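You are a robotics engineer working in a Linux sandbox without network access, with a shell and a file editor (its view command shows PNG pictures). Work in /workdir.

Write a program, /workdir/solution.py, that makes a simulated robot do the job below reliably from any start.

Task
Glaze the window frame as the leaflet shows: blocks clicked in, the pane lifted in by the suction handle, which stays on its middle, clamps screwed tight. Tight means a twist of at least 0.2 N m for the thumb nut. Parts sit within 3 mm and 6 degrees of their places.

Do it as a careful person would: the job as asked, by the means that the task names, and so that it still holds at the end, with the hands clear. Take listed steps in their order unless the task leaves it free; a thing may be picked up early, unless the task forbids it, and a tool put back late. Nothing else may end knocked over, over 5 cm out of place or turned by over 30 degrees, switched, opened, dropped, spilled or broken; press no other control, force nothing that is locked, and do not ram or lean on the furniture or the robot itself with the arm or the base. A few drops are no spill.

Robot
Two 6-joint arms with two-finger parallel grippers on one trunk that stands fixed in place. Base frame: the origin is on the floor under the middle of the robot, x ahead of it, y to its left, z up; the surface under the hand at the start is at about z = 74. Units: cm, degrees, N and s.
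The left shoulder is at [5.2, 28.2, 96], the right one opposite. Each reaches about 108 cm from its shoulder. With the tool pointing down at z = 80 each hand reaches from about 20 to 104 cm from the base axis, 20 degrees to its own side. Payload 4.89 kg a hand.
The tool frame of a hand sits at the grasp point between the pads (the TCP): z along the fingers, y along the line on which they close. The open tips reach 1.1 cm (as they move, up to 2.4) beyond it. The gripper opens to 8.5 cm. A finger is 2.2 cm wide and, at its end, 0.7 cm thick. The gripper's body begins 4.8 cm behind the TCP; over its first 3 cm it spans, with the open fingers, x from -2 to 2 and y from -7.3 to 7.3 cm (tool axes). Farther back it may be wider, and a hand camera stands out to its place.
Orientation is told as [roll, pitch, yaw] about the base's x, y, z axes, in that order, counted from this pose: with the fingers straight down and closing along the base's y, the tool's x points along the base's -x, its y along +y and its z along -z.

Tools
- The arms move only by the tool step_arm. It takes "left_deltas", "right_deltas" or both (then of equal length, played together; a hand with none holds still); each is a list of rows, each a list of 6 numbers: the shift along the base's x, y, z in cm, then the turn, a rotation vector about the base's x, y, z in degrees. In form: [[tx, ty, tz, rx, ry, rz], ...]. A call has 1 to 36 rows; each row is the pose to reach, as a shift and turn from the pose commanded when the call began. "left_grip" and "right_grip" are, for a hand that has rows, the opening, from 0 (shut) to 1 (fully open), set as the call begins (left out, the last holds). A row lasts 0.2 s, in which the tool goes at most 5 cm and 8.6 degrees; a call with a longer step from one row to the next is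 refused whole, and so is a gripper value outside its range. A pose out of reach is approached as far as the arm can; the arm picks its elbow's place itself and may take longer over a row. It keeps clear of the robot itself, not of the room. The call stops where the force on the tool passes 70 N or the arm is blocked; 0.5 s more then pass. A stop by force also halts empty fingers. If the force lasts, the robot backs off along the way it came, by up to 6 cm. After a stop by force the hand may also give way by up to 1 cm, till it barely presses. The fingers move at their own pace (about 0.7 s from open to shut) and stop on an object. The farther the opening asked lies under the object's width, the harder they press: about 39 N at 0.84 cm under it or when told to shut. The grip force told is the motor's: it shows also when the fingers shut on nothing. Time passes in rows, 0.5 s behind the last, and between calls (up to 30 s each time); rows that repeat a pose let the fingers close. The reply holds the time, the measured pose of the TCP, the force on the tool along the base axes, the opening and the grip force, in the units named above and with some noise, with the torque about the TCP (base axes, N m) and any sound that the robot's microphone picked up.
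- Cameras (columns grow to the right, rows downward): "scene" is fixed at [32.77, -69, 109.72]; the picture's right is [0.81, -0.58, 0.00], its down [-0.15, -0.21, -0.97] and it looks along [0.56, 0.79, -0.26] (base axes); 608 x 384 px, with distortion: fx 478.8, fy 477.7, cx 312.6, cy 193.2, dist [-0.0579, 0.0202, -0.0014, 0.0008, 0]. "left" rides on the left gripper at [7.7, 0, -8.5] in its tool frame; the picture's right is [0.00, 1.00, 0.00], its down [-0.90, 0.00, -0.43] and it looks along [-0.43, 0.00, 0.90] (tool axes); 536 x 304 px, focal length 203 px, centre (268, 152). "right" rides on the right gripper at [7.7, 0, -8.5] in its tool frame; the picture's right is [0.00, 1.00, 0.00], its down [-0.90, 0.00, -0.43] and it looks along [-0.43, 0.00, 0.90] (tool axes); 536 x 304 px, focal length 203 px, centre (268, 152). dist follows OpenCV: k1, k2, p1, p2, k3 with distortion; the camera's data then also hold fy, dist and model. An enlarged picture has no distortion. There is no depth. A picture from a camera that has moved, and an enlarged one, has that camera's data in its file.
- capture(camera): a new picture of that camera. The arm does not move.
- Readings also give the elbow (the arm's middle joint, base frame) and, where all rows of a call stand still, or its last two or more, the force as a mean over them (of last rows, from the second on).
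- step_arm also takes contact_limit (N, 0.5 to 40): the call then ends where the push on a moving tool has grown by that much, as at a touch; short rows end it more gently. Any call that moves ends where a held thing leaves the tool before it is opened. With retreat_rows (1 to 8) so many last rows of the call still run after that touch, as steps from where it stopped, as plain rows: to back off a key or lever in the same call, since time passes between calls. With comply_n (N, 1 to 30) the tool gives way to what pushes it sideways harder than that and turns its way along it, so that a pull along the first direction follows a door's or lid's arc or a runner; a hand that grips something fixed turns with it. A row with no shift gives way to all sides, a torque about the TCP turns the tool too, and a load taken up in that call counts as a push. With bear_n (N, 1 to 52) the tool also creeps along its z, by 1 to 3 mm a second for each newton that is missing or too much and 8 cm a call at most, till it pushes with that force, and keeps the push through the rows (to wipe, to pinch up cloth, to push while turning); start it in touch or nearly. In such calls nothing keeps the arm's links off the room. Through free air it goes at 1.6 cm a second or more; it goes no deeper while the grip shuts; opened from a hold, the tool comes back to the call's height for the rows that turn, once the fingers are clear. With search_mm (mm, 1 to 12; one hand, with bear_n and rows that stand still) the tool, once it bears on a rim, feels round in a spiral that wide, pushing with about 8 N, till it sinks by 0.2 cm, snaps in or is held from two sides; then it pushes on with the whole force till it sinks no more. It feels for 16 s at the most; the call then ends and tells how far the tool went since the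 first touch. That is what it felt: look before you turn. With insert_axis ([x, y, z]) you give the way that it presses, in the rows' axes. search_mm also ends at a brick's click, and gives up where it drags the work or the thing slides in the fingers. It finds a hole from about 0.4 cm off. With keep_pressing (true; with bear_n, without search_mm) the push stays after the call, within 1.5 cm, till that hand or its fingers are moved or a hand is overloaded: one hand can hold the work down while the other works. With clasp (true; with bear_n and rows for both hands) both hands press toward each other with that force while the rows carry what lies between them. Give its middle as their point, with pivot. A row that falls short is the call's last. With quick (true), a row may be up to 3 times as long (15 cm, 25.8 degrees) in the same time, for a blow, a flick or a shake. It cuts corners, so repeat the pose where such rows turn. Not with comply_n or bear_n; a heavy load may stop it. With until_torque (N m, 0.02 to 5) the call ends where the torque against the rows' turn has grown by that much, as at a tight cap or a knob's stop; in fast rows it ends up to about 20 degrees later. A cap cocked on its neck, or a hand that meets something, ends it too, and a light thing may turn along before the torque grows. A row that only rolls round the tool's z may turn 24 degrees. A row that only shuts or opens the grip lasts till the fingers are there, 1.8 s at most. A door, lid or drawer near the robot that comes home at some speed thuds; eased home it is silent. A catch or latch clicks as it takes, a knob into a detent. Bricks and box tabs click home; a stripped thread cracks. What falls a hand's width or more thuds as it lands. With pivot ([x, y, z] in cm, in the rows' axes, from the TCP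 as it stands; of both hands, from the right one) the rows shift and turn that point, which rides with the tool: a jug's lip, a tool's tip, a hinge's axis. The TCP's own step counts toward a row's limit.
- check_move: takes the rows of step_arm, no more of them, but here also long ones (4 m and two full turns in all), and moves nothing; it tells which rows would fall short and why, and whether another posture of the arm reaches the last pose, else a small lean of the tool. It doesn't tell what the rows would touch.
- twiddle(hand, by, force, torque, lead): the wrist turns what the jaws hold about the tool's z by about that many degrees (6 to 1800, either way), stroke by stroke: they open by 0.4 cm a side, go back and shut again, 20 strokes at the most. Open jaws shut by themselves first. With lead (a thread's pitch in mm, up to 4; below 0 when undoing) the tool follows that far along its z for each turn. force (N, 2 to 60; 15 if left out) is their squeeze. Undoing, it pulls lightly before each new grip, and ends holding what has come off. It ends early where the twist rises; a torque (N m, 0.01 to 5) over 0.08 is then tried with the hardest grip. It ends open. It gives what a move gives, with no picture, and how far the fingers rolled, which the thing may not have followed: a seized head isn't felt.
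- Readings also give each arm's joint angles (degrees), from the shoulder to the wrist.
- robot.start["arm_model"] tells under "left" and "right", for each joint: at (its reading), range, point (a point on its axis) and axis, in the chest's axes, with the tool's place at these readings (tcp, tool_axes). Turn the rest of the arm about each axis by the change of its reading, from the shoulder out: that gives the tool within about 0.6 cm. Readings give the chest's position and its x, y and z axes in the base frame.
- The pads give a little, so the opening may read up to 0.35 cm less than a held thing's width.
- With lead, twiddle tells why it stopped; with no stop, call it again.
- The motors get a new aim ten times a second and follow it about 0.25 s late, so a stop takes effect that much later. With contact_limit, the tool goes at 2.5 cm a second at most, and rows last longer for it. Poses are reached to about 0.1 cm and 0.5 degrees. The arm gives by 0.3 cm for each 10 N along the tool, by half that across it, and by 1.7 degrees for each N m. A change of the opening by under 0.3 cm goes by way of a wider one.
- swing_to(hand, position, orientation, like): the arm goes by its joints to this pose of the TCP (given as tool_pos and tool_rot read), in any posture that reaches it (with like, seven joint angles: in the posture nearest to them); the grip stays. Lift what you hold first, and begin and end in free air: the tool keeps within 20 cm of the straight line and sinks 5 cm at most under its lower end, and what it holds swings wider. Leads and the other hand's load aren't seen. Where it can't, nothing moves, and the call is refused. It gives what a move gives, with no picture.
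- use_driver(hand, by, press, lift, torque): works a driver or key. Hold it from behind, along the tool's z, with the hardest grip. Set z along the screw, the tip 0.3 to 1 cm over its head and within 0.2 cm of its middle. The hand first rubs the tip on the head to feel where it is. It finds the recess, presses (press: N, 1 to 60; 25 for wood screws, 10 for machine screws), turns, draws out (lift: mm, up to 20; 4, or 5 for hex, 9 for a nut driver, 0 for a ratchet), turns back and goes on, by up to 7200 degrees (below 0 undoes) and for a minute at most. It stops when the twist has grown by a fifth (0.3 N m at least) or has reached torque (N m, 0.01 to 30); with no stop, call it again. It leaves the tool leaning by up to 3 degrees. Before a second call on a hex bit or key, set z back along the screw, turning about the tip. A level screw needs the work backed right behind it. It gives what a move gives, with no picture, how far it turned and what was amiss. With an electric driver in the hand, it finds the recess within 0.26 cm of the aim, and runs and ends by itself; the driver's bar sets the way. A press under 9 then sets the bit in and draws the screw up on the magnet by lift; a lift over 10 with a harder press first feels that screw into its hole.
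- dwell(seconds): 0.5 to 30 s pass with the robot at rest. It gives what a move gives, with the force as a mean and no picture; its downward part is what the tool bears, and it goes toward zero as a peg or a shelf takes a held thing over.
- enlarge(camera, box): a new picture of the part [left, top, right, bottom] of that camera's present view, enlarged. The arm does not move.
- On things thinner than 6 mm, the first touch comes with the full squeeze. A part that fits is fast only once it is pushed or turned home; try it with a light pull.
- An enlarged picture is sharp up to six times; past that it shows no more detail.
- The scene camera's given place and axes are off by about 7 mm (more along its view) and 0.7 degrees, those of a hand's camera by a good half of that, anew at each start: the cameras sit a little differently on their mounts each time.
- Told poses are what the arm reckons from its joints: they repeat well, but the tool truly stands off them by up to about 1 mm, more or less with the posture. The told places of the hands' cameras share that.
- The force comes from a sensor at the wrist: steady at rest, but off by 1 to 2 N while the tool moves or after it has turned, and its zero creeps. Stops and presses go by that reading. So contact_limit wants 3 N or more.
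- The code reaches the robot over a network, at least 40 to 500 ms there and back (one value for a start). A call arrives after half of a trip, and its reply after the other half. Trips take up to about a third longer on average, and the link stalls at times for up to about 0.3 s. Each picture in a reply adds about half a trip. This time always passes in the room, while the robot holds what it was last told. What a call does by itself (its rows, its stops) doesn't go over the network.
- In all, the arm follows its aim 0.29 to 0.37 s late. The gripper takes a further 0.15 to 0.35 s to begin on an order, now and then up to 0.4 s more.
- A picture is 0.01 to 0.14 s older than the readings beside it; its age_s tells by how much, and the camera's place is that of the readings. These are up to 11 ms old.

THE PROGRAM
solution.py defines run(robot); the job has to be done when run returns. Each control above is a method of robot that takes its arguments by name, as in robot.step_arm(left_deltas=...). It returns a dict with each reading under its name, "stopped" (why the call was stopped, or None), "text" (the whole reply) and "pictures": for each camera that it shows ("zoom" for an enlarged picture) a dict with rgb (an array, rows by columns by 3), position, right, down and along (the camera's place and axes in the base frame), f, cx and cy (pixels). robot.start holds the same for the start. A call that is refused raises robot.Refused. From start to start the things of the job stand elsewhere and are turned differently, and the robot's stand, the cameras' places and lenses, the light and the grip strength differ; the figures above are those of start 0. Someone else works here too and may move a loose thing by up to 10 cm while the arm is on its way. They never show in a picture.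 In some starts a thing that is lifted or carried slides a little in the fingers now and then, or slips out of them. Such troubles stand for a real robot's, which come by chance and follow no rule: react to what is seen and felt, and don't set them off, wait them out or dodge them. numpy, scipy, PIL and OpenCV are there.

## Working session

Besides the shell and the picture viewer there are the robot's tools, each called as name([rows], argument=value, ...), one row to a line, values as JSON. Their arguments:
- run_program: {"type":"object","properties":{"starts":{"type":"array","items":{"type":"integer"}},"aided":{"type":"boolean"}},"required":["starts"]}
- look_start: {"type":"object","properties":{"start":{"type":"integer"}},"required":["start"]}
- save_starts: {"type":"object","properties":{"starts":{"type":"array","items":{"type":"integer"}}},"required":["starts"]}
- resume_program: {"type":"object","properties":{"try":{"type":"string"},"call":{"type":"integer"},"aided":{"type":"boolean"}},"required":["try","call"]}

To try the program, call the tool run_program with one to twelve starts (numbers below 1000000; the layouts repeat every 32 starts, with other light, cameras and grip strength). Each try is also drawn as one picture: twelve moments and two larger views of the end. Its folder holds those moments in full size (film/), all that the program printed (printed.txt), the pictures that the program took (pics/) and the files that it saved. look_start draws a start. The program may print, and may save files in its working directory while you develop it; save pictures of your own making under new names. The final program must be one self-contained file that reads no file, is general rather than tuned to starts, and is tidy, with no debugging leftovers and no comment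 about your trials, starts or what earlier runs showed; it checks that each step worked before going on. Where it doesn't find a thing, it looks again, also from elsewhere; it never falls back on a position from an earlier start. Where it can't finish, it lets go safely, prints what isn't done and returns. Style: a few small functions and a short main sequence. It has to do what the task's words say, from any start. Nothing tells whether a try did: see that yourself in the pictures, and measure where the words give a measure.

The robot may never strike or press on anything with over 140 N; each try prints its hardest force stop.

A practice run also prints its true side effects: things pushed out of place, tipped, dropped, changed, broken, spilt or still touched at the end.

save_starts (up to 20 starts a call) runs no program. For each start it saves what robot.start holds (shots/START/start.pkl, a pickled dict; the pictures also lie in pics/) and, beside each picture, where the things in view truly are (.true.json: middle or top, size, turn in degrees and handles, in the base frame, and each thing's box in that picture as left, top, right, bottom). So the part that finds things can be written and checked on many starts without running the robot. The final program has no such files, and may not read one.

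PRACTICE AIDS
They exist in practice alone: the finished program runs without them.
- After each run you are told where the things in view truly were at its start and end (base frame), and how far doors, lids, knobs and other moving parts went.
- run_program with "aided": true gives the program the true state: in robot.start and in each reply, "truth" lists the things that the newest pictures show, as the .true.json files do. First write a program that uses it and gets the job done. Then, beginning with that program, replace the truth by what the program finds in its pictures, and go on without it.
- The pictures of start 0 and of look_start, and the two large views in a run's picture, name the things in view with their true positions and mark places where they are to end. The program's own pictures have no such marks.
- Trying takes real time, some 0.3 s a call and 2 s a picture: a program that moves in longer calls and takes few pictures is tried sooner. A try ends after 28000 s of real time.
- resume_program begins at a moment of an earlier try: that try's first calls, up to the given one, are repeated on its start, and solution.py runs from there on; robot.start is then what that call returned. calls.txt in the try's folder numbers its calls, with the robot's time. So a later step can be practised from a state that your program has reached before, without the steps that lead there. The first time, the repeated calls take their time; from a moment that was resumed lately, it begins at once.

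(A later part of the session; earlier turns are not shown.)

run_program(starts=[16,17,18,19,20,21,22,23,24,25,26,27])

```text
start 16: the program ran to its end; ended at 1244 s after 556 calls; force stops 0; side effects: none; picture: runs/033_start16/film.png
truly, at the start (base frame, cm): black-edged pane middle [89.5, 36.3, 78.7], turned -90.0 degrees; suction handle middle [67.3, 9.7, 76.6], turned 73.0 degrees; glass clamp middle [94.9, -15.3, 74.6], turned -115.0 degrees; glass clamp middle [109.9, -21.3, 74.6], turned 99.0 degrees; glass clamp middle [80.0, -29.4, 74.6], turned 129.0 degrees; glass clamp middle [79.7, -38.3, 74.6], turned -9.0 degrees; setting block middle [91.0, -20.3, 74.8], turned -77.0 degrees; thumb nut middle [68.5, -15.2, 74.8], turned 118.0 degrees; setting block middle [86.4, -15.3, 74.8], turned -84.0 degrees; thumb nut middle [74.5, -32.7, 74.8], turned 91.0 degrees; setting block middle [90.4, -28.0, 74.8], turned -55.0 degrees; thumb nut middle [67.6, -10.0, 74.8], turned 99.0 degrees; setting block middle [79.6, -18.7, 74.8], turned -82.0 degrees; thumb nut middle [72.3, -20.4, 74.8], turned -71.0 degrees
truly, at the end (base frame, cm): black-edged pane middle [85.5, 5.4, 78.9], turned -90.0 degrees; suction handle middle [85.5, 6.0, 81.7], turned -90.0 degrees; glass clamp middle [77.0, 10.6, 79.7], turned -90.0 degrees; glass clamp middle [77.1, 0.1, 79.7], turned -90.0 degrees; glass clamp middle [93.8, 2.1, 79.7], turned 90.0 degrees; glass clamp middle [93.9, 10.6, 79.7], turned 90.0 degrees; thumb nut middle [95.2, 2.0, 81.1], turned 130.0 degrees; setting block middle [91.2, 2.0, 77.9], turned -90.0 degrees; thumb nut middle [75.8, 10.6, 81.1], turned -95.0 degrees; setting block middle [79.8, 0.0, 77.9], turned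 -90.0 degrees; thumb nut middle [95.2, 10.6, 81.1], turned 140.0 degrees; setting block middle [91.2, 10.6, 77.9], turned -90.0 degrees; thumb nut middle [75.8, 0.0, 81.1], turned 71.0 degrees
All parts are fitted.

start 17: the program ran to its end; ended at 1235 s after 535 calls; force stops 0; side effects: none; picture: runs/033_start17/film.png
truly, at the start (base frame, cm): black-edged pane middle [84.5, 31.3, 78.7], turned -90.0 degrees; suction handle middle [64.1, 17.5, 76.6], turned 107.0 degrees; glass clamp middle [87.3, -21.0, 74.6], turned 116.0 degrees; glass clamp middle [93.1, -35.7, 74.6], turned 143.0 degrees; glass clamp middle [96.2, -21.1, 74.6], turned -94.0 degrees; glass clamp middle [104.0, -34.8, 74.6], turned -88.0 degrees; setting block middle [71.3, -18.4, 74.8], turned -9.0 degrees; thumb nut middle [74.4, -44.1, 74.8], turned -45.0 degrees; setting block middle [77.5, -22.8, 74.8], turned 105.0 degrees; thumb nut middle [84.7, -34.2, 74.8], turned -165.0 degrees; setting block middle [63.1, -23.5, 74.8], turned 171.0 degrees; thumb nut middle [61.9, -4.2, 74.8], turned 82.0 degrees; setting block middle [88.7, -26.4, 74.8], turned -80.0 degrees; thumb nut middle [92.8, -44.6, 74.8], turned -30.0 degrees
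truly, at the end (base frame, cm): black-edged pane middle [80.5, 0.4, 78.9], turned -90.0 degrees; suction handle middle [80.5, 0.9, 81.7], turned -90.0 degrees; glass clamp middle [72.0, -5.1, 79.7], turned -90.0 degrees; glass clamp middle [88.9, 5.6, 79.7], turned 90.0 degrees; glass clamp middle [88.9, -3.0, 79.7], turned 90.0 degrees; thumb nut middle [90.2, -3.0, 81.1], turned 34.0 degrees; setting block middle [86.2, -3.0, 77.9], turned 90.0 degrees; thumb nut middle [90.2, 5.6, 81.1], turned 117.0 degrees; setting block middle [74.8, -5.0, 77.9], turned -90.0 degrees; thumb nut middle [70.8, -5.0, 81.1], turned 147.0 degrees
Beginning this step anew: the suction handle slipped out of the fingers
All parts are fitted.

start 18: the program ran to its end; ended at 1355 s after 587 calls; force stops 0; side effects: none; picture: runs/033_start18/film.png
truly, at the start (base frame, cm): black-edged pane middle [84.5, 36.3, 78.7], turned -90.0 degrees; suction handle middle [70.9, 34.6, 76.9], turned 99.0 degrees; glass clamp middle [89.6, -14.3, 74.6], turned 29.0 degrees; glass clamp middle [98.4, -13.8, 74.6], turned 159.0 degrees; glass clamp middle [90.2, -26.0, 74.6], turned -90.0 degrees; glass clamp middle [95.0, -35.4, 74.6], turned -1.0 degrees; setting block middle [83.1, -16.7, 74.8], turned -109.0 degrees; thumb nut middle [77.5, -43.1, 74.8], turned 72.0 degrees; setting block middle [73.1, -18.2, 74.8], turned -106.0 degrees; thumb nut middle [63.1, -0.7, 74.8], turned -38.0 degrees; setting block middle [72.0, -27.8, 74.8], turned -123.0 degrees; thumb nut middle [64.6, -22.2, 74.8], turned -34.0 degrees; setting block middle [79.3, -22.8, 74.8], turned -13.0 degrees; thumb nut middle [76.4, -35.0, 74.8], turned -161.0 degrees
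truly, at the end (base frame, cm): black-edged pane middle [80.6, 5.4, 78.9], turned -90.0 degrees; suction handle middle [80.6, 6.0, 81.7], turned -90.0 degrees; glass clamp middle [88.8, 10.6, 79.7], turned 90.0 degrees; glass clamp middle [72.2, 0.1, 79.7], turned -90.0 degrees; glass clamp middle [88.8, 2.0, 79.7], turned 90.0 degrees; glass clamp middle [72.1, 10.6, 79.7], turned -90.0 degrees; setting block middle [74.8, 0.0, 77.9], turned 90.0 degrees; thumb nut middle [70.8, 0.0, 81.1], turned -115.0 degrees; thumb nut middle [90.2, 10.6, 81.1], turned 112.0 degrees; setting block middle [86.2, 2.0, 77.9], turned -90.0 degrees; thumb nut middle [90.2, 2.0, 81.1], turned 8.0 degrees; thumb nut middle [70.8, 10.6, 81.1], turned 5.0 degrees
Beginning this step anew: the setting block slipped out of the fingers
Beginning this step anew: the setting block slipped out of the fingers
Beginning this step anew: the setting block is not where it was
Beginning this step anew: the setting block is not where it was
All parts are fitted.

start 19: the program ran to its end; ended at 1111 s after 481 calls; force stops 0; side effects: none; picture: runs/033_start19/film.png
truly, at the start (base frame, cm): black-edged pane middle [84.5, 41.3, 78.7], turned -90.0 degrees; suction handle middle [64.9, 22.8, 76.6], turned 162.0 degrees; glass clamp middle [92.3, -15.8, 74.6], turned -1.0 degrees; glass clamp middle [86.1, -17.4, 74.6], turned -117.0 degrees; glass clamp middle [86.6, -29.5, 74.6], turned 35.0 degrees; glass clamp middle [99.9, -24.1, 74.6], turned -177.0 degrees; setting block middle [88.1, -10.6, 74.8], turned 17.0 degrees; thumb nut middle [68.3, -28.6, 74.8], turned -165.0 degrees; setting block middle [74.9, -10.7, 74.8], turned 16.0 degrees; thumb nut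 middle [77.1, -25.0, 74.8], turned -121.0 degrees; setting block middle [70.2, -10.7, 74.8], turned -40.0 degrees; thumb nut middle [63.5, -1.8, 74.8], turned -31.0 degrees; setting block middle [65.0, -17.9, 74.8], turned 120.0 degrees; thumb nut middle [94.7, -30.7, 74.8], turned -30.0 degrees
truly, at the end (base frame, cm): black-edged pane middle [80.5, 10.4, 78.9], turned -90.0 degrees; suction handle middle [80.5, 10.9, 81.7], turned -90.0 degrees; glass clamp middle [72.2, 15.6, 79.7], turned -90.0 degrees; glass clamp middle [88.8, 7.0, 79.7], turned 90.0 degrees; glass clamp middle [88.9, 15.7, 79.7], turned 90.0 degrees; glass clamp middle [72.1, 5.0, 79.7], turned -90.0 degrees; setting block middle [74.8, 5.0, 77.9], turned 90.0 degrees; thumb nut middle [90.2, 7.0, 81.1], turned -96.0 degrees; setting block middle [86.2, 7.0, 77.9], turned 90.0 degrees; thumb nut middle [70.8, 15.6, 81.1], turned -88.0 degrees; thumb nut middle [90.2, 15.6, 81.1], turned 133.0 degrees; thumb nut middle [70.8, 5.0, 81.1], turned 132.0 degrees
All parts are fitted.

start 20: the program ran to its end; ended at 1064 s after 450 calls; force stops 0; side effects: none; picture: runs/033_start20/film.png
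truly, at the start (base frame, cm): black-edged pane middle [84.5, 41.3, 78.7], turned -90.0 degrees; suction handle middle [64.4, 23.0, 76.6], turned -50.0 degrees; glass clamp middle [97.0, -14.9, 74.6], turned 114.0 degrees; glass clamp middle [92.6, -20.6, 74.6], turned -87.0 degrees; glass clamp middle [79.1, -24.8, 74.6], turned 93.0 degrees; glass clamp middle [92.6, -32.4, 74.6], turned -48.0 degrees; setting block middle [76.7, -17.0, 74.8], turned 89.0 degrees; thumb nut middle [64.8, -29.8, 74.8], turned 42.0 degrees; setting block middle [85.1, -12.6, 74.8], turned -30.0 degrees; thumb nut middle [73.0, -31.5, 74.8], turned -18.0 degrees; setting block middle [71.4, -20.4, 74.8], turned -5.0 degrees; thumb nut middle [66.5, -10.9, 74.8], turned -45.0 degrees; setting block middle [76.5, -12.4, 74.8], turned -1.0 degrees; thumb nut middle [71.9, -13.8, 74.8], turned -168.0 degrees
truly, at the end (base frame, cm): black-edged pane middle [80.5, 10.4, 78.9], turned -90.0 degrees; suction handle middle [80.5, 10.9, 81.7], turned 90.0 degrees; glass clamp middle [88.8, 7.0, 79.7], turned 90.0 degrees; glass clamp middle [72.0, 15.6, 79.7], turned -90.0 degrees; glass clamp middle [88.8, 15.6, 79.7], turned 90.0 degrees; glass clamp middle [72.1, 5.0, 79.7], turned -90.0 degrees; thumb nut middle [70.8, 15.6, 81.1], turned -168.0 degrees; setting block middle [74.8, 5.0, 77.9], turned -90.0 degrees; thumb nut middle [70.8, 5.0, 81.1], turned 151.0 degrees; setting block middle [86.2, 7.0, 77.9], turned 90.0 degrees; thumb nut middle [90.2, 15.6, 81.1], turned 112.0 degrees; thumb nut middle [90.2, 7.0, 81.1], turned -103.0 degrees
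All parts are fitted.

start 21: the program ran to its end; ended at 1286 s after 510 calls; force stops 0; side effects: none; picture: runs/033_start21/film.png
truly, at the start (base frame, cm): black-edged pane middle [84.5, 41.3, 78.7], turned -90.0 degrees; suction handle middle [63.3, 29.8, 76.6], turned -108.0 degrees; glass clamp middle [91.4, -10.9, 74.6], turned -24.0 degrees; glass clamp middle [97.0, -18.4, 74.6], turned 167.0 degrees; glass clamp middle [95.3, -25.6, 74.6], turned -110.0 degrees; glass clamp middle [97.2, -39.7, 74.6], turned 152.0 degrees; setting block middle [73.9, -11.5, 74.8], turned -62.0 degrees; thumb nut middle [88.3, -38.4, 74.8], turned -90.0 degrees; setting block middle [86.5, -10.8, 74.8], turned -36.0 degrees; thumb nut middle [76.8, -32.0, 74.8], turned 29.0 degrees; setting block middle [72.8, -16.4, 74.8], turned -41.0 degrees; thumb nut middle [91.6, -16.7, 74.8], turned -170.0 degrees; setting block middle [86.9, -22.6, 74.8], turned 55.0 degrees; thumb nut middle [65.5, -25.0, 74.8], turned -15.0 degrees
truly, at the end (base frame, cm): black-edged pane middle [80.5, 10.4, 78.9], turned -90.0 degrees; suction handle middle [80.5, 11.1, 81.7], turned -90.0 degrees; glass clamp middle [72.2, 5.0, 79.7], turned -90.0 degrees; glass clamp middle [88.8, 7.0, 79.7], turned 90.0 degrees; glass clamp middle [72.0, 15.7, 79.7], turned -90.0 degrees; glass clamp middle [89.0, 15.6, 79.7], turned 90.0 degrees; thumb nut middle [70.8, 15.6, 81.1], turned 91.0 degrees; setting block middle [74.8, 5.0, 77.9], turned -90.0 degrees; thumb nut middle [90.2, 7.0, 81.1], turned 88.0 degrees; setting block middle [86.2, 7.0, 77.9], turned -90.0 degrees; thumb nut middle [70.8, 5.0, 81.1], turned -31.0 degrees; setting block middle [74.8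, 15.6, 77.9], turned 90.0 degrees; thumb nut middle [90.2, 15.6, 81.1], turned -110.0 degrees
Beginning this step anew: the thumb nut slipped out of the fingers
All parts are fitted.

start 22: the program ran to its end; ended at 1202 s after 493 calls; force stops 0; side effects: none; picture: runs/033_start22/film.png
truly, at the start (base frame, cm): black-edged pane middle [84.5, 31.3, 78.7], turned -90.0 degrees; suction handle middle [63.3, 30.9, 76.7], turned -102.0 degrees; glass clamp middle [85.7, -19.8, 74.6], turned -97.0 degrees; glass clamp middle [96.5, -27.7, 74.6], turned 140.0 degrees; glass clamp middle [73.6, -37.3, 74.6], turned -66.0 degrees; glass clamp middle [89.8, -37.2, 74.6], turned 4.0 degrees; setting block middle [82.1, -25.1, 74.8], turned -2.0 degrees; thumb nut middle [62.9, -35.6, 74.8], turned 154.0 degrees; setting block middle [72.6, -22.0, 74.8], turned -114.0 degrees; thumb nut middle [66.2, -21.5, 74.8], turned -121.0 degrees; setting block middle [61.6, -22.4, 74.8], turned -98.0 degrees; thumb nut middle [96.3, -13.9, 74.8], turned -47.0 degrees; setting block middle [75.1, -30.5, 74.8], turned -28.0 degrees; thumb nut middle [61.5, -10.8, 74.8], turned -114.0 degrees
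truly, at the end (base frame, cm): black-edged pane middle [80.5, 0.4, 78.9], turned -90.0 degrees; suction handle middle [80.5, 1.0, 81.7], turned -90.0 degrees; glass clamp middle [88.8, -3.1, 79.7], turned 90.0 degrees; glass clamp middle [72.1, -5.0, 79.7], turned -90.0 degrees; glass clamp middle [88.8, 5.6, 79.7], turned 90.0 degrees; glass clamp middle [72.0, 5.5, 79.7], turned -90.0 degrees; setting block middle [74.8, -5.0, 77.9], turned -90.0 degrees; thumb nut middle [90.2, -3.0, 81.1], turned -139.0 degrees; setting block middle [86.2, -3.0, 77.9], turned -89.0 degrees; thumb nut middle [70.8, 5.6, 81.1], turned 32.0 degrees; thumb nut middle [70.8, -5.0, 81.1], turned 90.0 degrees; thumb nut middle [90.2, 5.6, 81.1], turned -71.0 degrees
All parts are fitted.

start 23: the program ran to its end; ended at 1108 s after 488 calls; force stops 0; side effects: none; picture: runs/033_start23/film.png
truly, at the start (base frame, cm): black-edged pane middle [84.5, 31.3, 78.7], turned -90.0 degrees; suction handle middle [64.6, -1.2, 76.6], turned -173.0 degrees; glass clamp middle [89.8, -20.6, 74.6], turned 148.0 degrees; glass clamp middle [83.6, -30.1, 74.6], turned -110.0 degrees; glass clamp middle [79.4, -39.7, 74.6], turned 85.0 degrees; glass clamp middle [89.1, -39.2, 74.6], turned -63.0 degrees; setting block middle [82.5, -21.4, 74.8], turned 166.0 degrees; thumb nut middle [65.9, -33.6, 74.8], turned 13.0 degrees; setting block middle [64.2, -17.2, 74.8], turned -49.0 degrees; thumb nut middle [104.9, -20.5, 74.8], turned 79.0 degrees; setting block middle [72.7, -28.4, 74.8], turned -53.0 degrees; thumb nut middle [76.1, -49.5, 74.8], turned -10.0 degrees; setting block middle [75.3, -23.0, 74.8], turned -118.0 degrees; thumb nut middle [83.9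, -51.3, 74.8], turned 36.0 degrees
truly, at the end (base frame, cm): black-edged pane middle [80.5, 0.4, 78.9], turned -90.0 degrees; suction handle middle [80.5, 0.9, 81.7], turned -90.0 degrees; glass clamp middle [72.1, -5.1, 79.7], turned -90.0 degrees; glass clamp middle [88.8, -3.0, 79.7], turned 90.0 degrees; glass clamp middle [88.9, 5.6, 79.7], turned 90.0 degrees; glass clamp middle [72.1, 5.6, 79.7], turned -90.0 degrees; setting block middle [74.8, -5.0, 77.9], turned 90.0 degrees; thumb nut middle [90.2, 5.6, 81.1], turned 84.0 degrees; thumb nut middle [70.8, -5.0, 81.1], turned -150.0 degrees; setting block middle [86.2, -3.0, 77.9], turned -89.0 degrees; thumb nut middle [90.2, -3.0, 81.1], turned 62.0 degrees; thumb nut middle [70.8, 5.6, 81.1], turned -157.0 degrees
All parts are fitted.

start 24: the program ran to its end; ended at 1358 s after 529 calls; force stops 0; side effects: none; picture: runs/033_start24/film.png
truly, at the start (base frame, cm): black-edged pane middle [84.5, 26.3, 78.7], turned -90.0 degrees; suction handle middle [63.0, 13.1, 76.6], turned 35.0 degrees; glass clamp middle [86.4, -23.9, 74.6], turned -96.0 degrees; glass clamp middle [99.2, -26.1, 74.6], turned 54.0 degrees; glass clamp middle [97.4, -36.7, 74.6], turned -174.0 degrees; glass clamp middle [96.6, -49.5, 74.6], turned -7.0 degrees; setting block middle [87.5, -29.0, 74.8], turned -118.0 degrees; thumb nut middle [84.4, -36.6, 74.8], turned -57.0 degrees; setting block middle [77.2, -25.2, 74.8], turned -83.0 degrees; thumb nut middle [82.0, -47.5, 74.8], turned -179.0 degrees; setting block middle [82.9, -27.9, 74.8], turned -158.0 degrees; thumb nut middle [68.3, -29.0, 74.8], turned 24.0 degrees; setting block middle [76.2, -30.3, 74.8], turned -89.0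 degrees; thumb nut middle [58.4, -21.1, 74.8], turned -143.0 degrees
truly, at the end (base frame, cm): black-edged pane middle [80.5, -4.6, 78.9], turned -90.0 degrees; suction handle middle [80.5, -4.0, 81.7], turned -90.0 degrees; glass clamp middle [72.1, -10.0, 79.7], turned -90.0 degrees; glass clamp middle [88.9, -7.9, 79.7], turned 90.0 degrees; glass clamp middle [72.1, 0.6, 79.7], turned -90.0 degrees; glass clamp middle [88.9, 0.7, 79.7], turned 90.0 degrees; setting block middle [74.8, 0.6, 77.9], turned -90.0 degrees; thumb nut middle [70.8, -10.0, 81.1], turned 101.0 degrees; thumb nut middle [70.8, 0.6, 81.1], turned -14.0 degrees; thumb nut middle [90.2, -8.0, 81.1], turned 106.0 degrees; setting block middle [86.2, 0.6, 77.9], turned -89.0 degrees; thumb nut middle [90.2, 0.6, 81.1], turned -114.0 degrees
All parts are fitted.

start 25: the program ran to its end; ended at 1374 s after 537 calls; force stops 0; side effects: none; picture: runs/033_start25/film.png
truly, at the start (base frame, cm): black-edged pane middle [84.5, 31.3, 78.7], turned -90.0 degrees; suction handle middle [63.0, 15.5, 76.6], turned -107.0 degrees; glass clamp middle [94.8, -21.9, 74.6], turned -164.0 degrees; glass clamp middle [76.6, -33.1, 74.6], turned -85.0 degrees; glass clamp middle [103.8, -27.8, 74.6], turned -21.0 degrees; glass clamp middle [95.2, -31.2, 74.6], turned -133.0 degrees; setting block middle [72.9, -23.6, 74.8], turned 82.0 degrees; thumb nut middle [86.9, -42.3, 74.8], turned -22.0 degrees; setting block middle [63.5, -5.8, 74.8], turned 120.0 degrees; thumb nut middle [86.6, -23.5, 74.8], turned 129.0 degrees; setting block middle [65.1, -29.2, 74.8], turned -58.0 degrees; thumb nut middle [83.5, -36.4, 74.8], turned 144.0 degrees; setting block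 middle [65.4, -20.8, 74.8], turned 46.0 degrees; thumb nut middle [76.7, -38.5, 74.8], turned -8.0 degrees
truly, at the end (base frame, cm): black-edged pane middle [80.6, 0.4, 78.9], turned -90.0 degrees; suction handle middle [80.6, 0.9, 81.7], turned -89.0 degrees; glass clamp middle [72.0, 5.6, 79.7], turned -90.0 degrees; glass clamp middle [88.8, 5.6, 79.7], turned 90.0 degrees; glass clamp middle [72.2, -5.0, 79.7], turned -90.0 degrees; glass clamp middle [88.9, -3.0, 79.7], turned 90.0 degrees; setting block middle [74.8, -5.0, 77.9], turned 90.0 degrees; thumb nut middle [70.8, 5.6, 81.1], turned 152.0 degrees; thumb nut middle [70.8, -5.0, 81.1], turned -79.0 degrees; setting block middle [86.2, -3.0, 77.9], turned -89.0 degrees; thumb nut middle [90.2, -3.0, 81.1], turned -159.0 degrees; thumb nut middle [90.2, 5.6, 81.1], turned 56.0 degrees
All parts are fitted.

start 26: the program ran to its end; ended at 655 s after 393 calls; force stops 0; side effects: none; picture: runs/033_start26/film.png
truly, at the start (base frame, cm): black-edged pane middle [89.5, 21.3, 78.7], turned -90.0 degrees; suction handle middle [72.7, 10.1, 76.6], turned -154.0 degrees; glass clamp middle [88.2, -32.4, 74.6], turned -77.0 degrees; glass clamp middle [97.0, -38.5, 74.6], turned -101.0 degrees; glass clamp middle [108.0, -44.1, 74.6], turned 124.0 degrees; glass clamp middle [99.9, -48.1, 74.6], turned 122.0 degrees; setting block middle [83.0, -32.5, 74.8], turned -96.0 degrees; thumb nut middle [71.4, -48.5, 74.8], turned 40.0 degrees; setting block middle [67.5, -28.6, 74.8], turned 20.0 degrees; thumb nut middle [73.7, -39.9, 74.8], turned -26.0 degrees; setting block middle [76.2, -33.1, 74.8], turned -116.0 degrees; thumb nut middle [71.6, -33.0, 74.8],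 turned 75.0 degrees; setting block middle [84.2, -37.7, 74.8], turned -72.0 degrees; thumb nut middle [97.3, -30.7, 74.8], turned 137.0 degrees
truly, at the end (base frame, cm): black-edged pane middle [85.6, -9.7, 78.9], turned -90.0 degrees; suction handle middle [85.6, -9.0, 81.7], turned 90.0 degrees; glass clamp middle [93.8, -4.4, 79.7], turned 91.0 degrees; glass clamp middle [77.2, -4.4, 79.7], turned -90.0 degrees; glass clamp middle [113.9, -52.1, 74.6], turned 131.0 degrees; glass clamp middle [93.9, -12.9, 79.7], turned 90.0 degrees; thumb nut middle [71.4, -48.5, 74.8], turned 40.0 degrees; setting block middle [91.2, -13.0, 77.9], turned 90.0 degrees; thumb nut middle [73.7, -39.9, 74.8], turned -26.0 degrees; setting block middle [91.2, -4.4, 77.9], turned -90.0 degrees; thumb nut middle [71.6, -33.0, 74.8], turned 75.0 degrees; thumb nut middle [97.3, -30.7, 74.8], turned 137.0 degrees
Beginning this step anew: the fingers did not get hold of the glass clamp
Beginning this step anew: the glass clamp is not where it was
Beginning this step anew: no glass clamp is within reach
Beginning this step anew: no glass clamp is within reach
Beginning this step anew: no glass clamp is within reach
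Beginning this step anew: no glass clamp is within reach
Beginning this step anew: no glass clamp is within reach
Beginning this step anew: no glass clamp is within reach
Beginning this step anew: no glass clamp is within reach
Beginning this step anew: no glass clamp is within reach
Beginning this step anew: no glass clamp is within reach
Beginning this step anew: no glass clamp is within reach
Beginning this step anew: no glass clamp is within reach
Beginning this step anew: no glass clamp is within reach
Beginning this step anew: no glass clamp is within reach
Beginning this step anew: no glass clamp is within reach
Stopped: a step failed time and again. Not fitted: glass clamp, thumb nut, thumb nut, thumb nut, thumb nut.

start 27: the program ran to its end; ended at 1271 s after 576 calls; force stops 0; side effects: none; picture: runs/033_start27/film.png
truly, at the start (base frame, cm): black-edged pane middle [84.5, 26.3, 78.7], turned -90.0 degrees; suction handle middle [61.4, 24.0, 76.6], turned 155.0 degrees; glass clamp middle [83.5, -25.1, 74.6], turned -48.0 degrees; glass clamp middle [86.8, -33.4, 74.6], turned 91.0 degrees; glass clamp middle [88.9, -41.3, 74.6], turned -72.0 degrees; glass clamp middle [90.5, -47.8, 74.6], turned -19.0 degrees; setting block middle [73.4, -28.9, 74.8], turned -63.0 degrees; thumb nut middle [75.5, -41.2, 74.8], turned -30.0 degrees; setting block middle [67.5, -26.1, 74.8], turned -43.0 degrees; thumb nut middle [92.9, -27.2, 74.8], turned 128.0 degrees; setting block middle [71.7, -34.2, 74.8], turned 117.0 degrees; thumb nut middle [64.3, -21.4, 74.8], turned -132.0 degrees; setting block middle [67.6, -36.6, 74.8], turned 174.0 degrees; thumb nut middle [76.8, -52.8, 74.8], turned -62.0 degrees
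truly, at the end (base frame, cm): black-edged pane middle [80.5, -4.6, 78.9], turned -90.0 degrees; suction handle middle [80.5, -3.9, 81.7], turned 90.0 degrees; glass clamp middle [88.9, 0.7, 79.7], turned 90.0 degrees; glass clamp middle [72.1, -9.9, 79.7], turned -90.0 degrees; glass clamp middle [72.1, 0.7, 79.7], turned -90.0 degrees; glass clamp middle [89.0, -7.9, 79.7], turned 90.0 degrees; thumb nut middle [90.2, -8.0, 81.1], turned 48.0 degrees; thumb nut middle [70.8, -10.0, 81.1], turned -134.0 degrees; setting block middle [86.2, -8.0, 77.9], turned 90.0 degrees; thumb nut middle [90.2, 0.6, 81.1], turned -108.0 degrees; thumb nut middle [70.8, 0.6, 81.1], turned 112.0 degrees
Beginning this step anew: the setting block is not where it was
Beginning this step anew: the glass clamp slipped out of the fingers
All parts are fitted.
```

```bash
cd /workdir && md5sum solution.py && ls runs | tail -15 && ls runs/033_start17 runs/033_start26
```

```text
9f60341d671f77ef69c0df7c9519f9d5  solution.py
032_start206
032_start207
032_start226
033_start16
033_start17
033_start18
033_start19
033_start20
033_start21
033_start22
033_start23
033_start24
033_start25
033_start26
033_start27
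runs/033_start17:
calls.txt
film
film.png
pics
printed.txt
solution.py

runs/033_start26:
calls.txt
film
film.png
pics
printed.txt
solution.py
```

```bash
cd /workdir && cat src/e_planning.py src/f_handling.py
```

```text
HOVER = 3.5  # how far over its grip the hand stops to look
STAGES = [(-11, -23), (-18.5, 0), (-11, -30), (-18.5, 8), (-4, -25), (-18.5, -8), (-11, -37), (-18, -16)]


@dataclass
class Grip:
    hand: Hand
    part: Part
    hold: np.ndarray  # the hand's pose in the part's axes
    width: float
    cost: float

    def works(self, relief, T, play=1.1):
        """Whether the hand can hold the part so at this pose, and open there by some play."""
        H = T @ self.hold
        return (self.hand.reaches(raised(H, HOVER))
                and relief.gap(self.hand.points(H, self.width + play)) > 0.05)

    def sees(self, relief):
        """Whether nothing hides the part from the hand that hovers over it."""
        eye = placed(raised(self.part.pose @ self.hold, HOVER), CAMERA)
        return relief.gap(np.linspace(self.part.middle, eye, 30)[3:]) > 0


def grips(bench, relief, part, fitting):
    """The ways to pick a part up as it lies, the least leaning first."""
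    kind, found = part.kind, []
    lie = max(kind.lies, key=lambda T: T[2, :3] @ part.pose[2, :3])
    if fitting and tilt(lie) > 1:
        return found
    corners = placed(lie, kind.pieces[0] if fitting or kind is HANDLE else kind.corners)
    low, high = corners.min(0), corners.max(0)
    spot = kind.grip if fitting else np.r_[(low + high)[:2] / 2, low[2] + 0.2]
    step = 15 if kind is NUT and abs(lie[2, 2]) > 0.9 else 180 if fitting else 90
    most = 20 if kind is BLOCK else 30
    leans, slides = (range(-most, most + 1, 5), [0]) if fitting else (range(-45, 46, 15), (0, 1, -1))
    for hand, yaw, lean, slide in product(bench.hands, range(0, 360, step), leans, slides):
        length, width, _ = np.ptp(corners @ pose(yaw=yaw)[:3, :3], axis=0)
        forward = 1.1 * np.tan(np.radians(lean)) * fitting
        tips = (slide * max(0.7, length / 2 - 0.7), 0, (1.1 - abs(forward)) * abs(np.sin(np.radians(lean))))
        hold = inv(lie) @ pose(spot, yaw) @ pose(tips, 0, lean) @ pose((-forward, 0, tip_reach(width)))
        stretch, _, roll, _ = hand.arm(part.pose @ hold)
        cost = abs(lean) + 20 * abs(slide) + abs(roll) / 60 + stretch / 10 + bench.mishaps ** 2 * random()
        grip = Grip(hand, part, hold, width, cost)
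        if grip.works(relief, part.pose, 1.5):
            found.append(grip)
    return sorted(found, key=lambda grip: (not grip.sees(relief), grip.cost))


def fitting_plan(bench, relief, part, goal):
    """A grip that takes the part straight to its place, and its pose there; or None."""
    turns = part.kind.stroke
    for grip in grips(bench, relief, part, True):
        targets = [goal @ pose(yaw=yaw) for yaw in range(0, 360, max(part.kind.period, 10))]
        for target in sorted(targets, key=lambda T: abs(grip.hand.arm(T @ grip.hold)[2] + 2 * turns[-1])):
            if all(grip.works(relief, target @ pose(yaw=turn)) for turn in turns):
                return grip, target
    return None


def free_spots(bench, part):
    """Where the part can be laid down, beside the frame or before it."""
    spots = placed(bench.frame, [(x, y, TABLE) for x, y in STAGES])
    others = [other.middle for other in bench.parts if other is not part]
    return sorted(spots, key=lambda spot: -min([7] + [norm((p - spot)[:2]) for p in others]))[:3]


def staging_plan(bench, relief, part, goal, detour=True):
    """A grip that takes the part to where it is handier or nearer upright, and its pose there; or None."""
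    kind, choices = part.kind, grips(bench, relief, part, False)
    lies = [lie for lie in kind.lies if tilt(lie) < tilt(part.pose) + (45 if detour else -45)]
    for lie, spot, yaw in product(lies, free_spots(bench, part), range(90, 450, 30)):
        staged = Part(kind, resting(kind, spot, spot[2], pose(yaw=yaw) @ lie))
        grip = next((grip for grip in choices if grip.works(relief, raised(staged.pose, 0.3))), None)
        if grip and (fitting_plan(bench, relief, staged, goal)
                     or staging_plan(bench, relief, staged, goal, detour=False)):
            return grip, staged.pose
    return None


def raking_plan(bench, relief, part, goal):
    """A press of the shut fingertips that drags the part out of a tight spot, and its pose then; or None."""
    corners = placed(part.pose, part.kind.corners) - part.middle
    for share, distance, way in product((0, 0.5, 1), (1, 2, 3.5, 5), range(0, 360, 45)):
        ahead = pose(yaw=way)[:3, 0]
        target = nudge(part.pose, ahead * distance)
        tips = part.middle + ahead * share * (max(corners @ ahead) + 0.4) + (0, 0, corners[:, 2].max())
        if relief.gap(placed(target, part.kind.corners)) < -0.3:
            continue
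        for lean, hand, yaw in product((0, -15, -30), bench.hands, (0, 45, -45, 90, -90)):
            hold = inv(part.pose) @ pose(tips, yaw, lean) @ pose((1.1 * (lean < 0), 0, tip_reach(0)))
            grip = Grip(hand, part, hold, 0, 0)
            if grip.sees(relief) and grip.works(relief, part.pose, 0) and grip.works(relief, target, 0):
                if staging_plan(bench, relief, Part(part.kind, nudge(target, -0.4 * ahead)), goal):
                    return grip, target
                break
    return None


def plan(bench, kind, goal):
    """The first sort of plan that there is for this step, its best grip and the pose that it aims at."""
    parts = [part for part in bench.loose(kind) if norm(part.middle - at(goal)) < 5] or bench.loose(kind)
    for planner in (fitting_plan,) if kind is PANE else (fitting_plan, staging_plan, raking_plan):
        plans = [planner(bench, bench.relief(0.2, [part]), part, goal) for part in parts]
        if any(plans):
            return planner, *min(filter(None, plans), key=lambda pair: pair[0].cost)
    raise Retry(f"no {kind.name} is within reach")


# ---------------------------------------------------------------- handling

TIGHT, TWIST, FIRM = 0.21, 0.25, 0.37  # N m: what a nut has to bear, is run down with and is finished with


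def aligned(kind, T, like):
    """Of the poses that look the same as T, the one nearest to another."""
    offset = angles(inv(T) @ like)[0]
    return T @ pose(yaw=offset - wrap(offset, kind.period))


def sight_pane(bench, hand):
    """Bring the pane's pose up to date, from over it."""
    pane = bench.loose(GLASS)[0]
    T, share = best_fit(hand.look(), GLASS, pane.pose, (2, 2, 0.15, 0, 0, 4), (0.7, 1.5, 4))
    trace("pane", at(T), angles(T), share)  # DEV
    if share < 0.45:
        raise Retry("the pane is not where it was")
    if T[2, 3] > bench.stand[2, 3] + 0.6:
        raise Stuck("the suction handle has stuck to the pane before it was set on its middle")
    pane.pose = T
    return T


def approach(bench, grip):
    """Go over the part and look at it again; tells whether the grip still suits it."""
    hand, part, kind = grip.hand, grip.part, grip.part.kind
    bench.travel(hand, raised(part.pose @ grip.hold, HOVER), opening=grip.width + 1.5)
    seen = inspect(bench, hand, kind, part.middle, part)
    if seen is None:
        raise Retry(f"the {kind.name} is not where it was")
    before, part.pose = part.pose, aligned(kind, seen, part.pose)
    trace("hover", change(before, part.pose))  # DEV
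    return norm(change(before, part.pose)[:3]) < 0.8 and norm(change(before, part.pose)[3:]) < 12


def rake(grip, target):
    hand, part = grip.hand, grip.part
    hand.stay(opening=0)
    if hand.move(raised(part.pose @ grip.hold, -1), pace=0.3, contact_limit=4):
        hand.move(nudge(hand.aim, at(target) - at(part.pose)), pace=0.3, bear_n=4)
        part.pose = target
    hand.move(raised(hand.pose, HOVER))


def pick(grip):
    hand, part = grip.hand, grip.part
    over = raised(part.pose @ grip.hold, HOVER - 0.3)
    if hand.move(over, over, part.pose @ grip.hold, contact_limit=8):
        raise Retry(f"the fingers met something on their way to the {part.kind.name}")
    hand.stay(opening=0)
    if abs(hand.width - grip.width) > 0.35:
        raise Retry(f"the fingers did not get hold of the {part.kind.name}")
    hand.part, hand.held = part, inv(grip.hold)
    if hand.move(raised(hand.aim, 2), pace=0.6):  # straight up, as the suction cup may cling to the table
        raise Retry(f"the {part.kind.name} did not come up")


def check_load(hand):
    """Measure how the part now sits in the fingers: it may have sunk in them, but not risen."""
    kind, guess = hand.part.kind, hand.pose @ hand.held
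    view = hand.look(placed(guess, kind.middle), kind.span)
    for slide in (0.3, 0.01):
        T, share = fit(view, kind, guess, (0.3, 0.1, slide, 0.5, 3, 0.5), hand.pose[:3, :3])
        if T[2, 3] < guess[2, 3] - 0.1:
            break
    trace("load", change(hand.held, inv(hand.pose) @ T), share)  # DEV
    trace_truth("load", kind, T)  # DEV
    if share < 0.3:
        raise Retry(f"the {kind.name} is not seen in the fingers")
    if kind is PANE: trace("glass", agreement(view, T, part_edges(GLASS)))  # DEV
    if kind is PANE and agreement(view, T, part_edges(GLASS)) < 0.2:
        raise Retry("the pane has not come with the handle")
    hand.held = inv(hand.pose) @ T


def height_over(hand, target):
    return (hand.pose @ hand.held - target)[2, 3]


def set_down(bench, hand, target):
    bench.travel(hand, raised(target, 1.2) @ inv(hand.held))
    hand.part.pose = target
    hand.move(raised(target, -0.6) @ inv(hand.held), pace=0.3, contact_limit=hand.part.kind.push)
    hand.release()


def press(hand, target):
    """Lower the held part till it bears; tells whether it is home."""
    kind = hand.part.kind
    hand.move(raised(hand.aim, -height_over(hand, target) - 0.8), pace=0.15, contact_limit=kind.push)
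    trace("press", kind.name, change(target, hand.pose @ hand.held))  # DEV
    return height_over(hand, target) < kind.home


def insert(hand, target):
    """Bring the held part into its place, feeling for it if need be; tells whether it went home."""
    kind, hand.sounds = hand.part.kind, ""
    for turn in kind.stroke:
        if hand.arm(target @ pose((0, 0, kind.entry), turn) @ inv(hand.held))[0] > MAX_STRETCH:
            raise Retry(f"the {kind.name} has turned too far in the fingers")
    hand.move(raised(target, kind.entry + 0.5) @ inv(hand.held), pace=0.4)
    if press(hand, target):
        return True
    hand.stay(3, bear_n=kind.push, search_mm=4, insert_axis=[0, 0, -1])
    return press(hand, target)


def click_in(hand):
    """Push the block under the hand with the shut fingertips, unless or until it is heard to be fast."""
    over = hand.aim
    for force in (12, 16, 20, 25, 30):
        if hand.sounds.rfind("snap") > hand.sounds.rfind("pop"):
            return
        hand.stay(opening=0)
        hand.move(raised(over, -2.3))
        hand.move(raised(over, -4), pace=0.15, contact_limit=force)
        hand.move(over)
    raise Retry("the setting block did not click")


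def screw(bench, hand, target):
    """Run the held nut down in strokes till it bears the twist twice running, then give it a firm last one."""
    grip, relief = Grip(hand, hand.part, inv(hand.held), hand.width, 0), bench.relief(0.2, [hand.part])
    arc = next((turn for turn in range(64, 240, 8) if not grip.works(relief, target @ pose(yaw=-turn - 8))), 240)
    seat, hand.part = nudge(target, change(target, hand.pose @ hand.held)[:3] * (1, 1, 0)), None

    def holding(turn, total):
        height = max(NUT_START - NUT_SEAT - total / 360 * THREAD_PITCH, 0)
        return raised(seat, height) @ pose(yaw=-turn) @ grip.hold

    total, drift, tight = 0, 0, 0
    while total < 10 * 360:
        zero, limit = hand.twist, FIRM if tight == 2 else float(TWIST + np.clip(drift, -0.04, 0.12))
        turns = range(0, 60, 3) if tight else range(0, arc + 1, 8)
        stopped = hand.step([holding(turn, total + turn) for turn in turns], until_torque=limit)
        turn = hand.unwound(holding(0, 0))[3] - hand.unwound(hand.pose)[3]
        hand.stay(opening=grip.width + 1.1)
        if tight == 2 or SPY.get("short") and total > 400:  # DEV
            trace("screwed", total, arc, turn, stopped is not None)  # DEV
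            return True  # DEV
        if tight == 2:
            return True
        total, drift = total + max(turn, 30), hand.twist - zero  # the sensor's zero shifts as the wrist turns
        tight = tight + 1 if "torque" in str(stopped) and limit - drift > TIGHT else 0
        if stopped: trace("stroke", turn, limit, limit - drift)  # DEV
        hand.step([holding(back, total) for back in (*np.arange(turn, 0, -16), 0)], quick=True)
        hand.aim = hand.pose
        hand.step([holding(0, total)] * 4, opening=0)
        if abs(hand.width - grip.width) > 0.35:
            raise Retry("the nut came off its stud")
    return False


def sits_right(hand, part, target):
    """Whether the part is seen at its place; if it is seen beside it, that is noted as its pose."""
    kind = part.kind
    view = hand.look(placed(target, kind.middle), kind.span)
    part.pose, share = best_fit(view, SUNK_BLOCK if kind is BLOCK else kind, target)
    off = change(target, part.pose)
    trace("sits", kind.name, off, share, "free", change(target, fit(view, kind, target, (0.2, 0.2, 0.2, 2, 2, 4))[0]))  # DEV
    trace_truth("final", kind, target)  # DEV
    if share < 0.3:
        raise Retry(f"the {kind.name} is not seen at its place")
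    return norm(off[:3]) < 0.3 and abs(wrap(off[5], kind.period)) < 4


def place(bench, hand, target):
    part, kind = hand.part, hand.part.kind
    for _ in range(3):
        bench.travel(hand, raised(target, kind.entry + 1.2) @ inv(hand.held))
        if kind is HANDLE:
            target = aligned(HANDLE, sight_pane(bench, hand), target)
        check_load(hand)
        if insert(hand, target):
            break
    else:
        raise Retry(f"the {kind.name} did not go home")
    if kind is NUT and not screw(bench, hand, target):
        bench.faults.append("a nut did not come tight")
    hand.release()
    if kind is BLOCK:
        click_in(hand)
    part.fitted = sits_right(hand, part, target)
    if not part.fitted and kind in (BLOCK, HANDLE, NUT):  # these are fast, and cannot be set anew
        part.fitted = True
        bench.faults.append(f"a {kind.name} sits off its place")
    if kind is HANDLE:  # from now on, handle and glass are one part
        bench.parts.remove(part)
        bench.loose(GLASS)[0].kind = PANE
        bench.counts.update({HANDLE: 0, PANE: 1})


def free_hand(bench, hand):
    """Lay back what is still held, or let go and rise."""
    if hand.part:
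        set_down(bench, hand, hand.part.pose)
    elif hand.pose[2, 3] < NOMINAL_TABLE + 20:
        hand.release()


def withdraw(bench):
    """Leave both hands empty and clear of the work."""
    for hand in bench.hands:
        with suppress(Retry, hand.robot.Refused):
            free_hand(bench, hand)
        with suppress(Retry, hand.robot.Refused):
            hand.release()
            bench.park(hand)


def persist(bench, step, *arguments):
    """Take a step till it tells that it is done; after a mishap, the parts have to be found anew."""
    bench.mishaps = 0
    for _ in range(16):
        try:
            if bench.stale:
                for hand in bench.hands:
                    free_hand(bench, hand)
            if step(bench, *arguments):
                return
        except Retry as mishap:
            print(f"Beginning this step anew: {mishap}")
            trace("RETRY", mishap)  # DEV
            bench.stale, bench.mishaps = True, bench.mishaps + 1
    raise Stuck("a step failed time and again")


def fit_part(bench, kind, site):
    """Bring a part of this kind to its site, or else nearer; tells whether it is fitted."""
    if bench.stale or not bench.loose(kind):
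        survey(bench, kind)
    goal = bench.loose(GLASS)[0].pose if kind is HANDLE else bench.frame @ site
    planner, grip, target = plan(bench, kind, goal)
    trace("PLAN", kind.name, grip.hand.side, at(grip.part.pose), angles(grip.part.pose @ grip.hold), at(target), angles(target @ grip.hold), planner.__name__, 'tilts', tilt(grip.part.pose), tilt(target))  # DEV
    if not approach(bench, grip):
        return False
    if planner is raking_plan:
        rake(grip, target)
    else:
        pick(grip)
        (place if planner is fitting_plan else set_down)(bench, grip.hand, target)
    return grip.part.fitted


# ---------------------------------------------------------------- the job

def run(robot):
    robot = Spy(robot)  # DEV
    bench = Bench(robot)
    steps = [(BLOCK, pocket) for pocket in POCKETS]
    steps += [(HANDLE, None), (PANE, raised(PANE_MIDDLE, RIM))]
    steps += [(CLAMP, raised(stud, RIM)) for stud in STUDS]
    steps += [(NUT, raised(stud, NUT_SEAT)) for stud in STUDS]
    try:
        overview(bench)
        for hand in bench.hands:
            persist(bench, gauge, hand)
        while steps:
            persist(bench, fit_part, *steps[0])
            steps.pop(0)
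        print("All parts are fitted.", *bench.faults, sep=" But ")
    except (Stuck, robot.Refused) as trouble:
        print(f"Stopped: {trouble}. Not fitted: {', '.join(kind.name for kind, _ in steps)}.")
    if bench.parts:
        withdraw(bench)
    robot.done(bench)  # DEV
```

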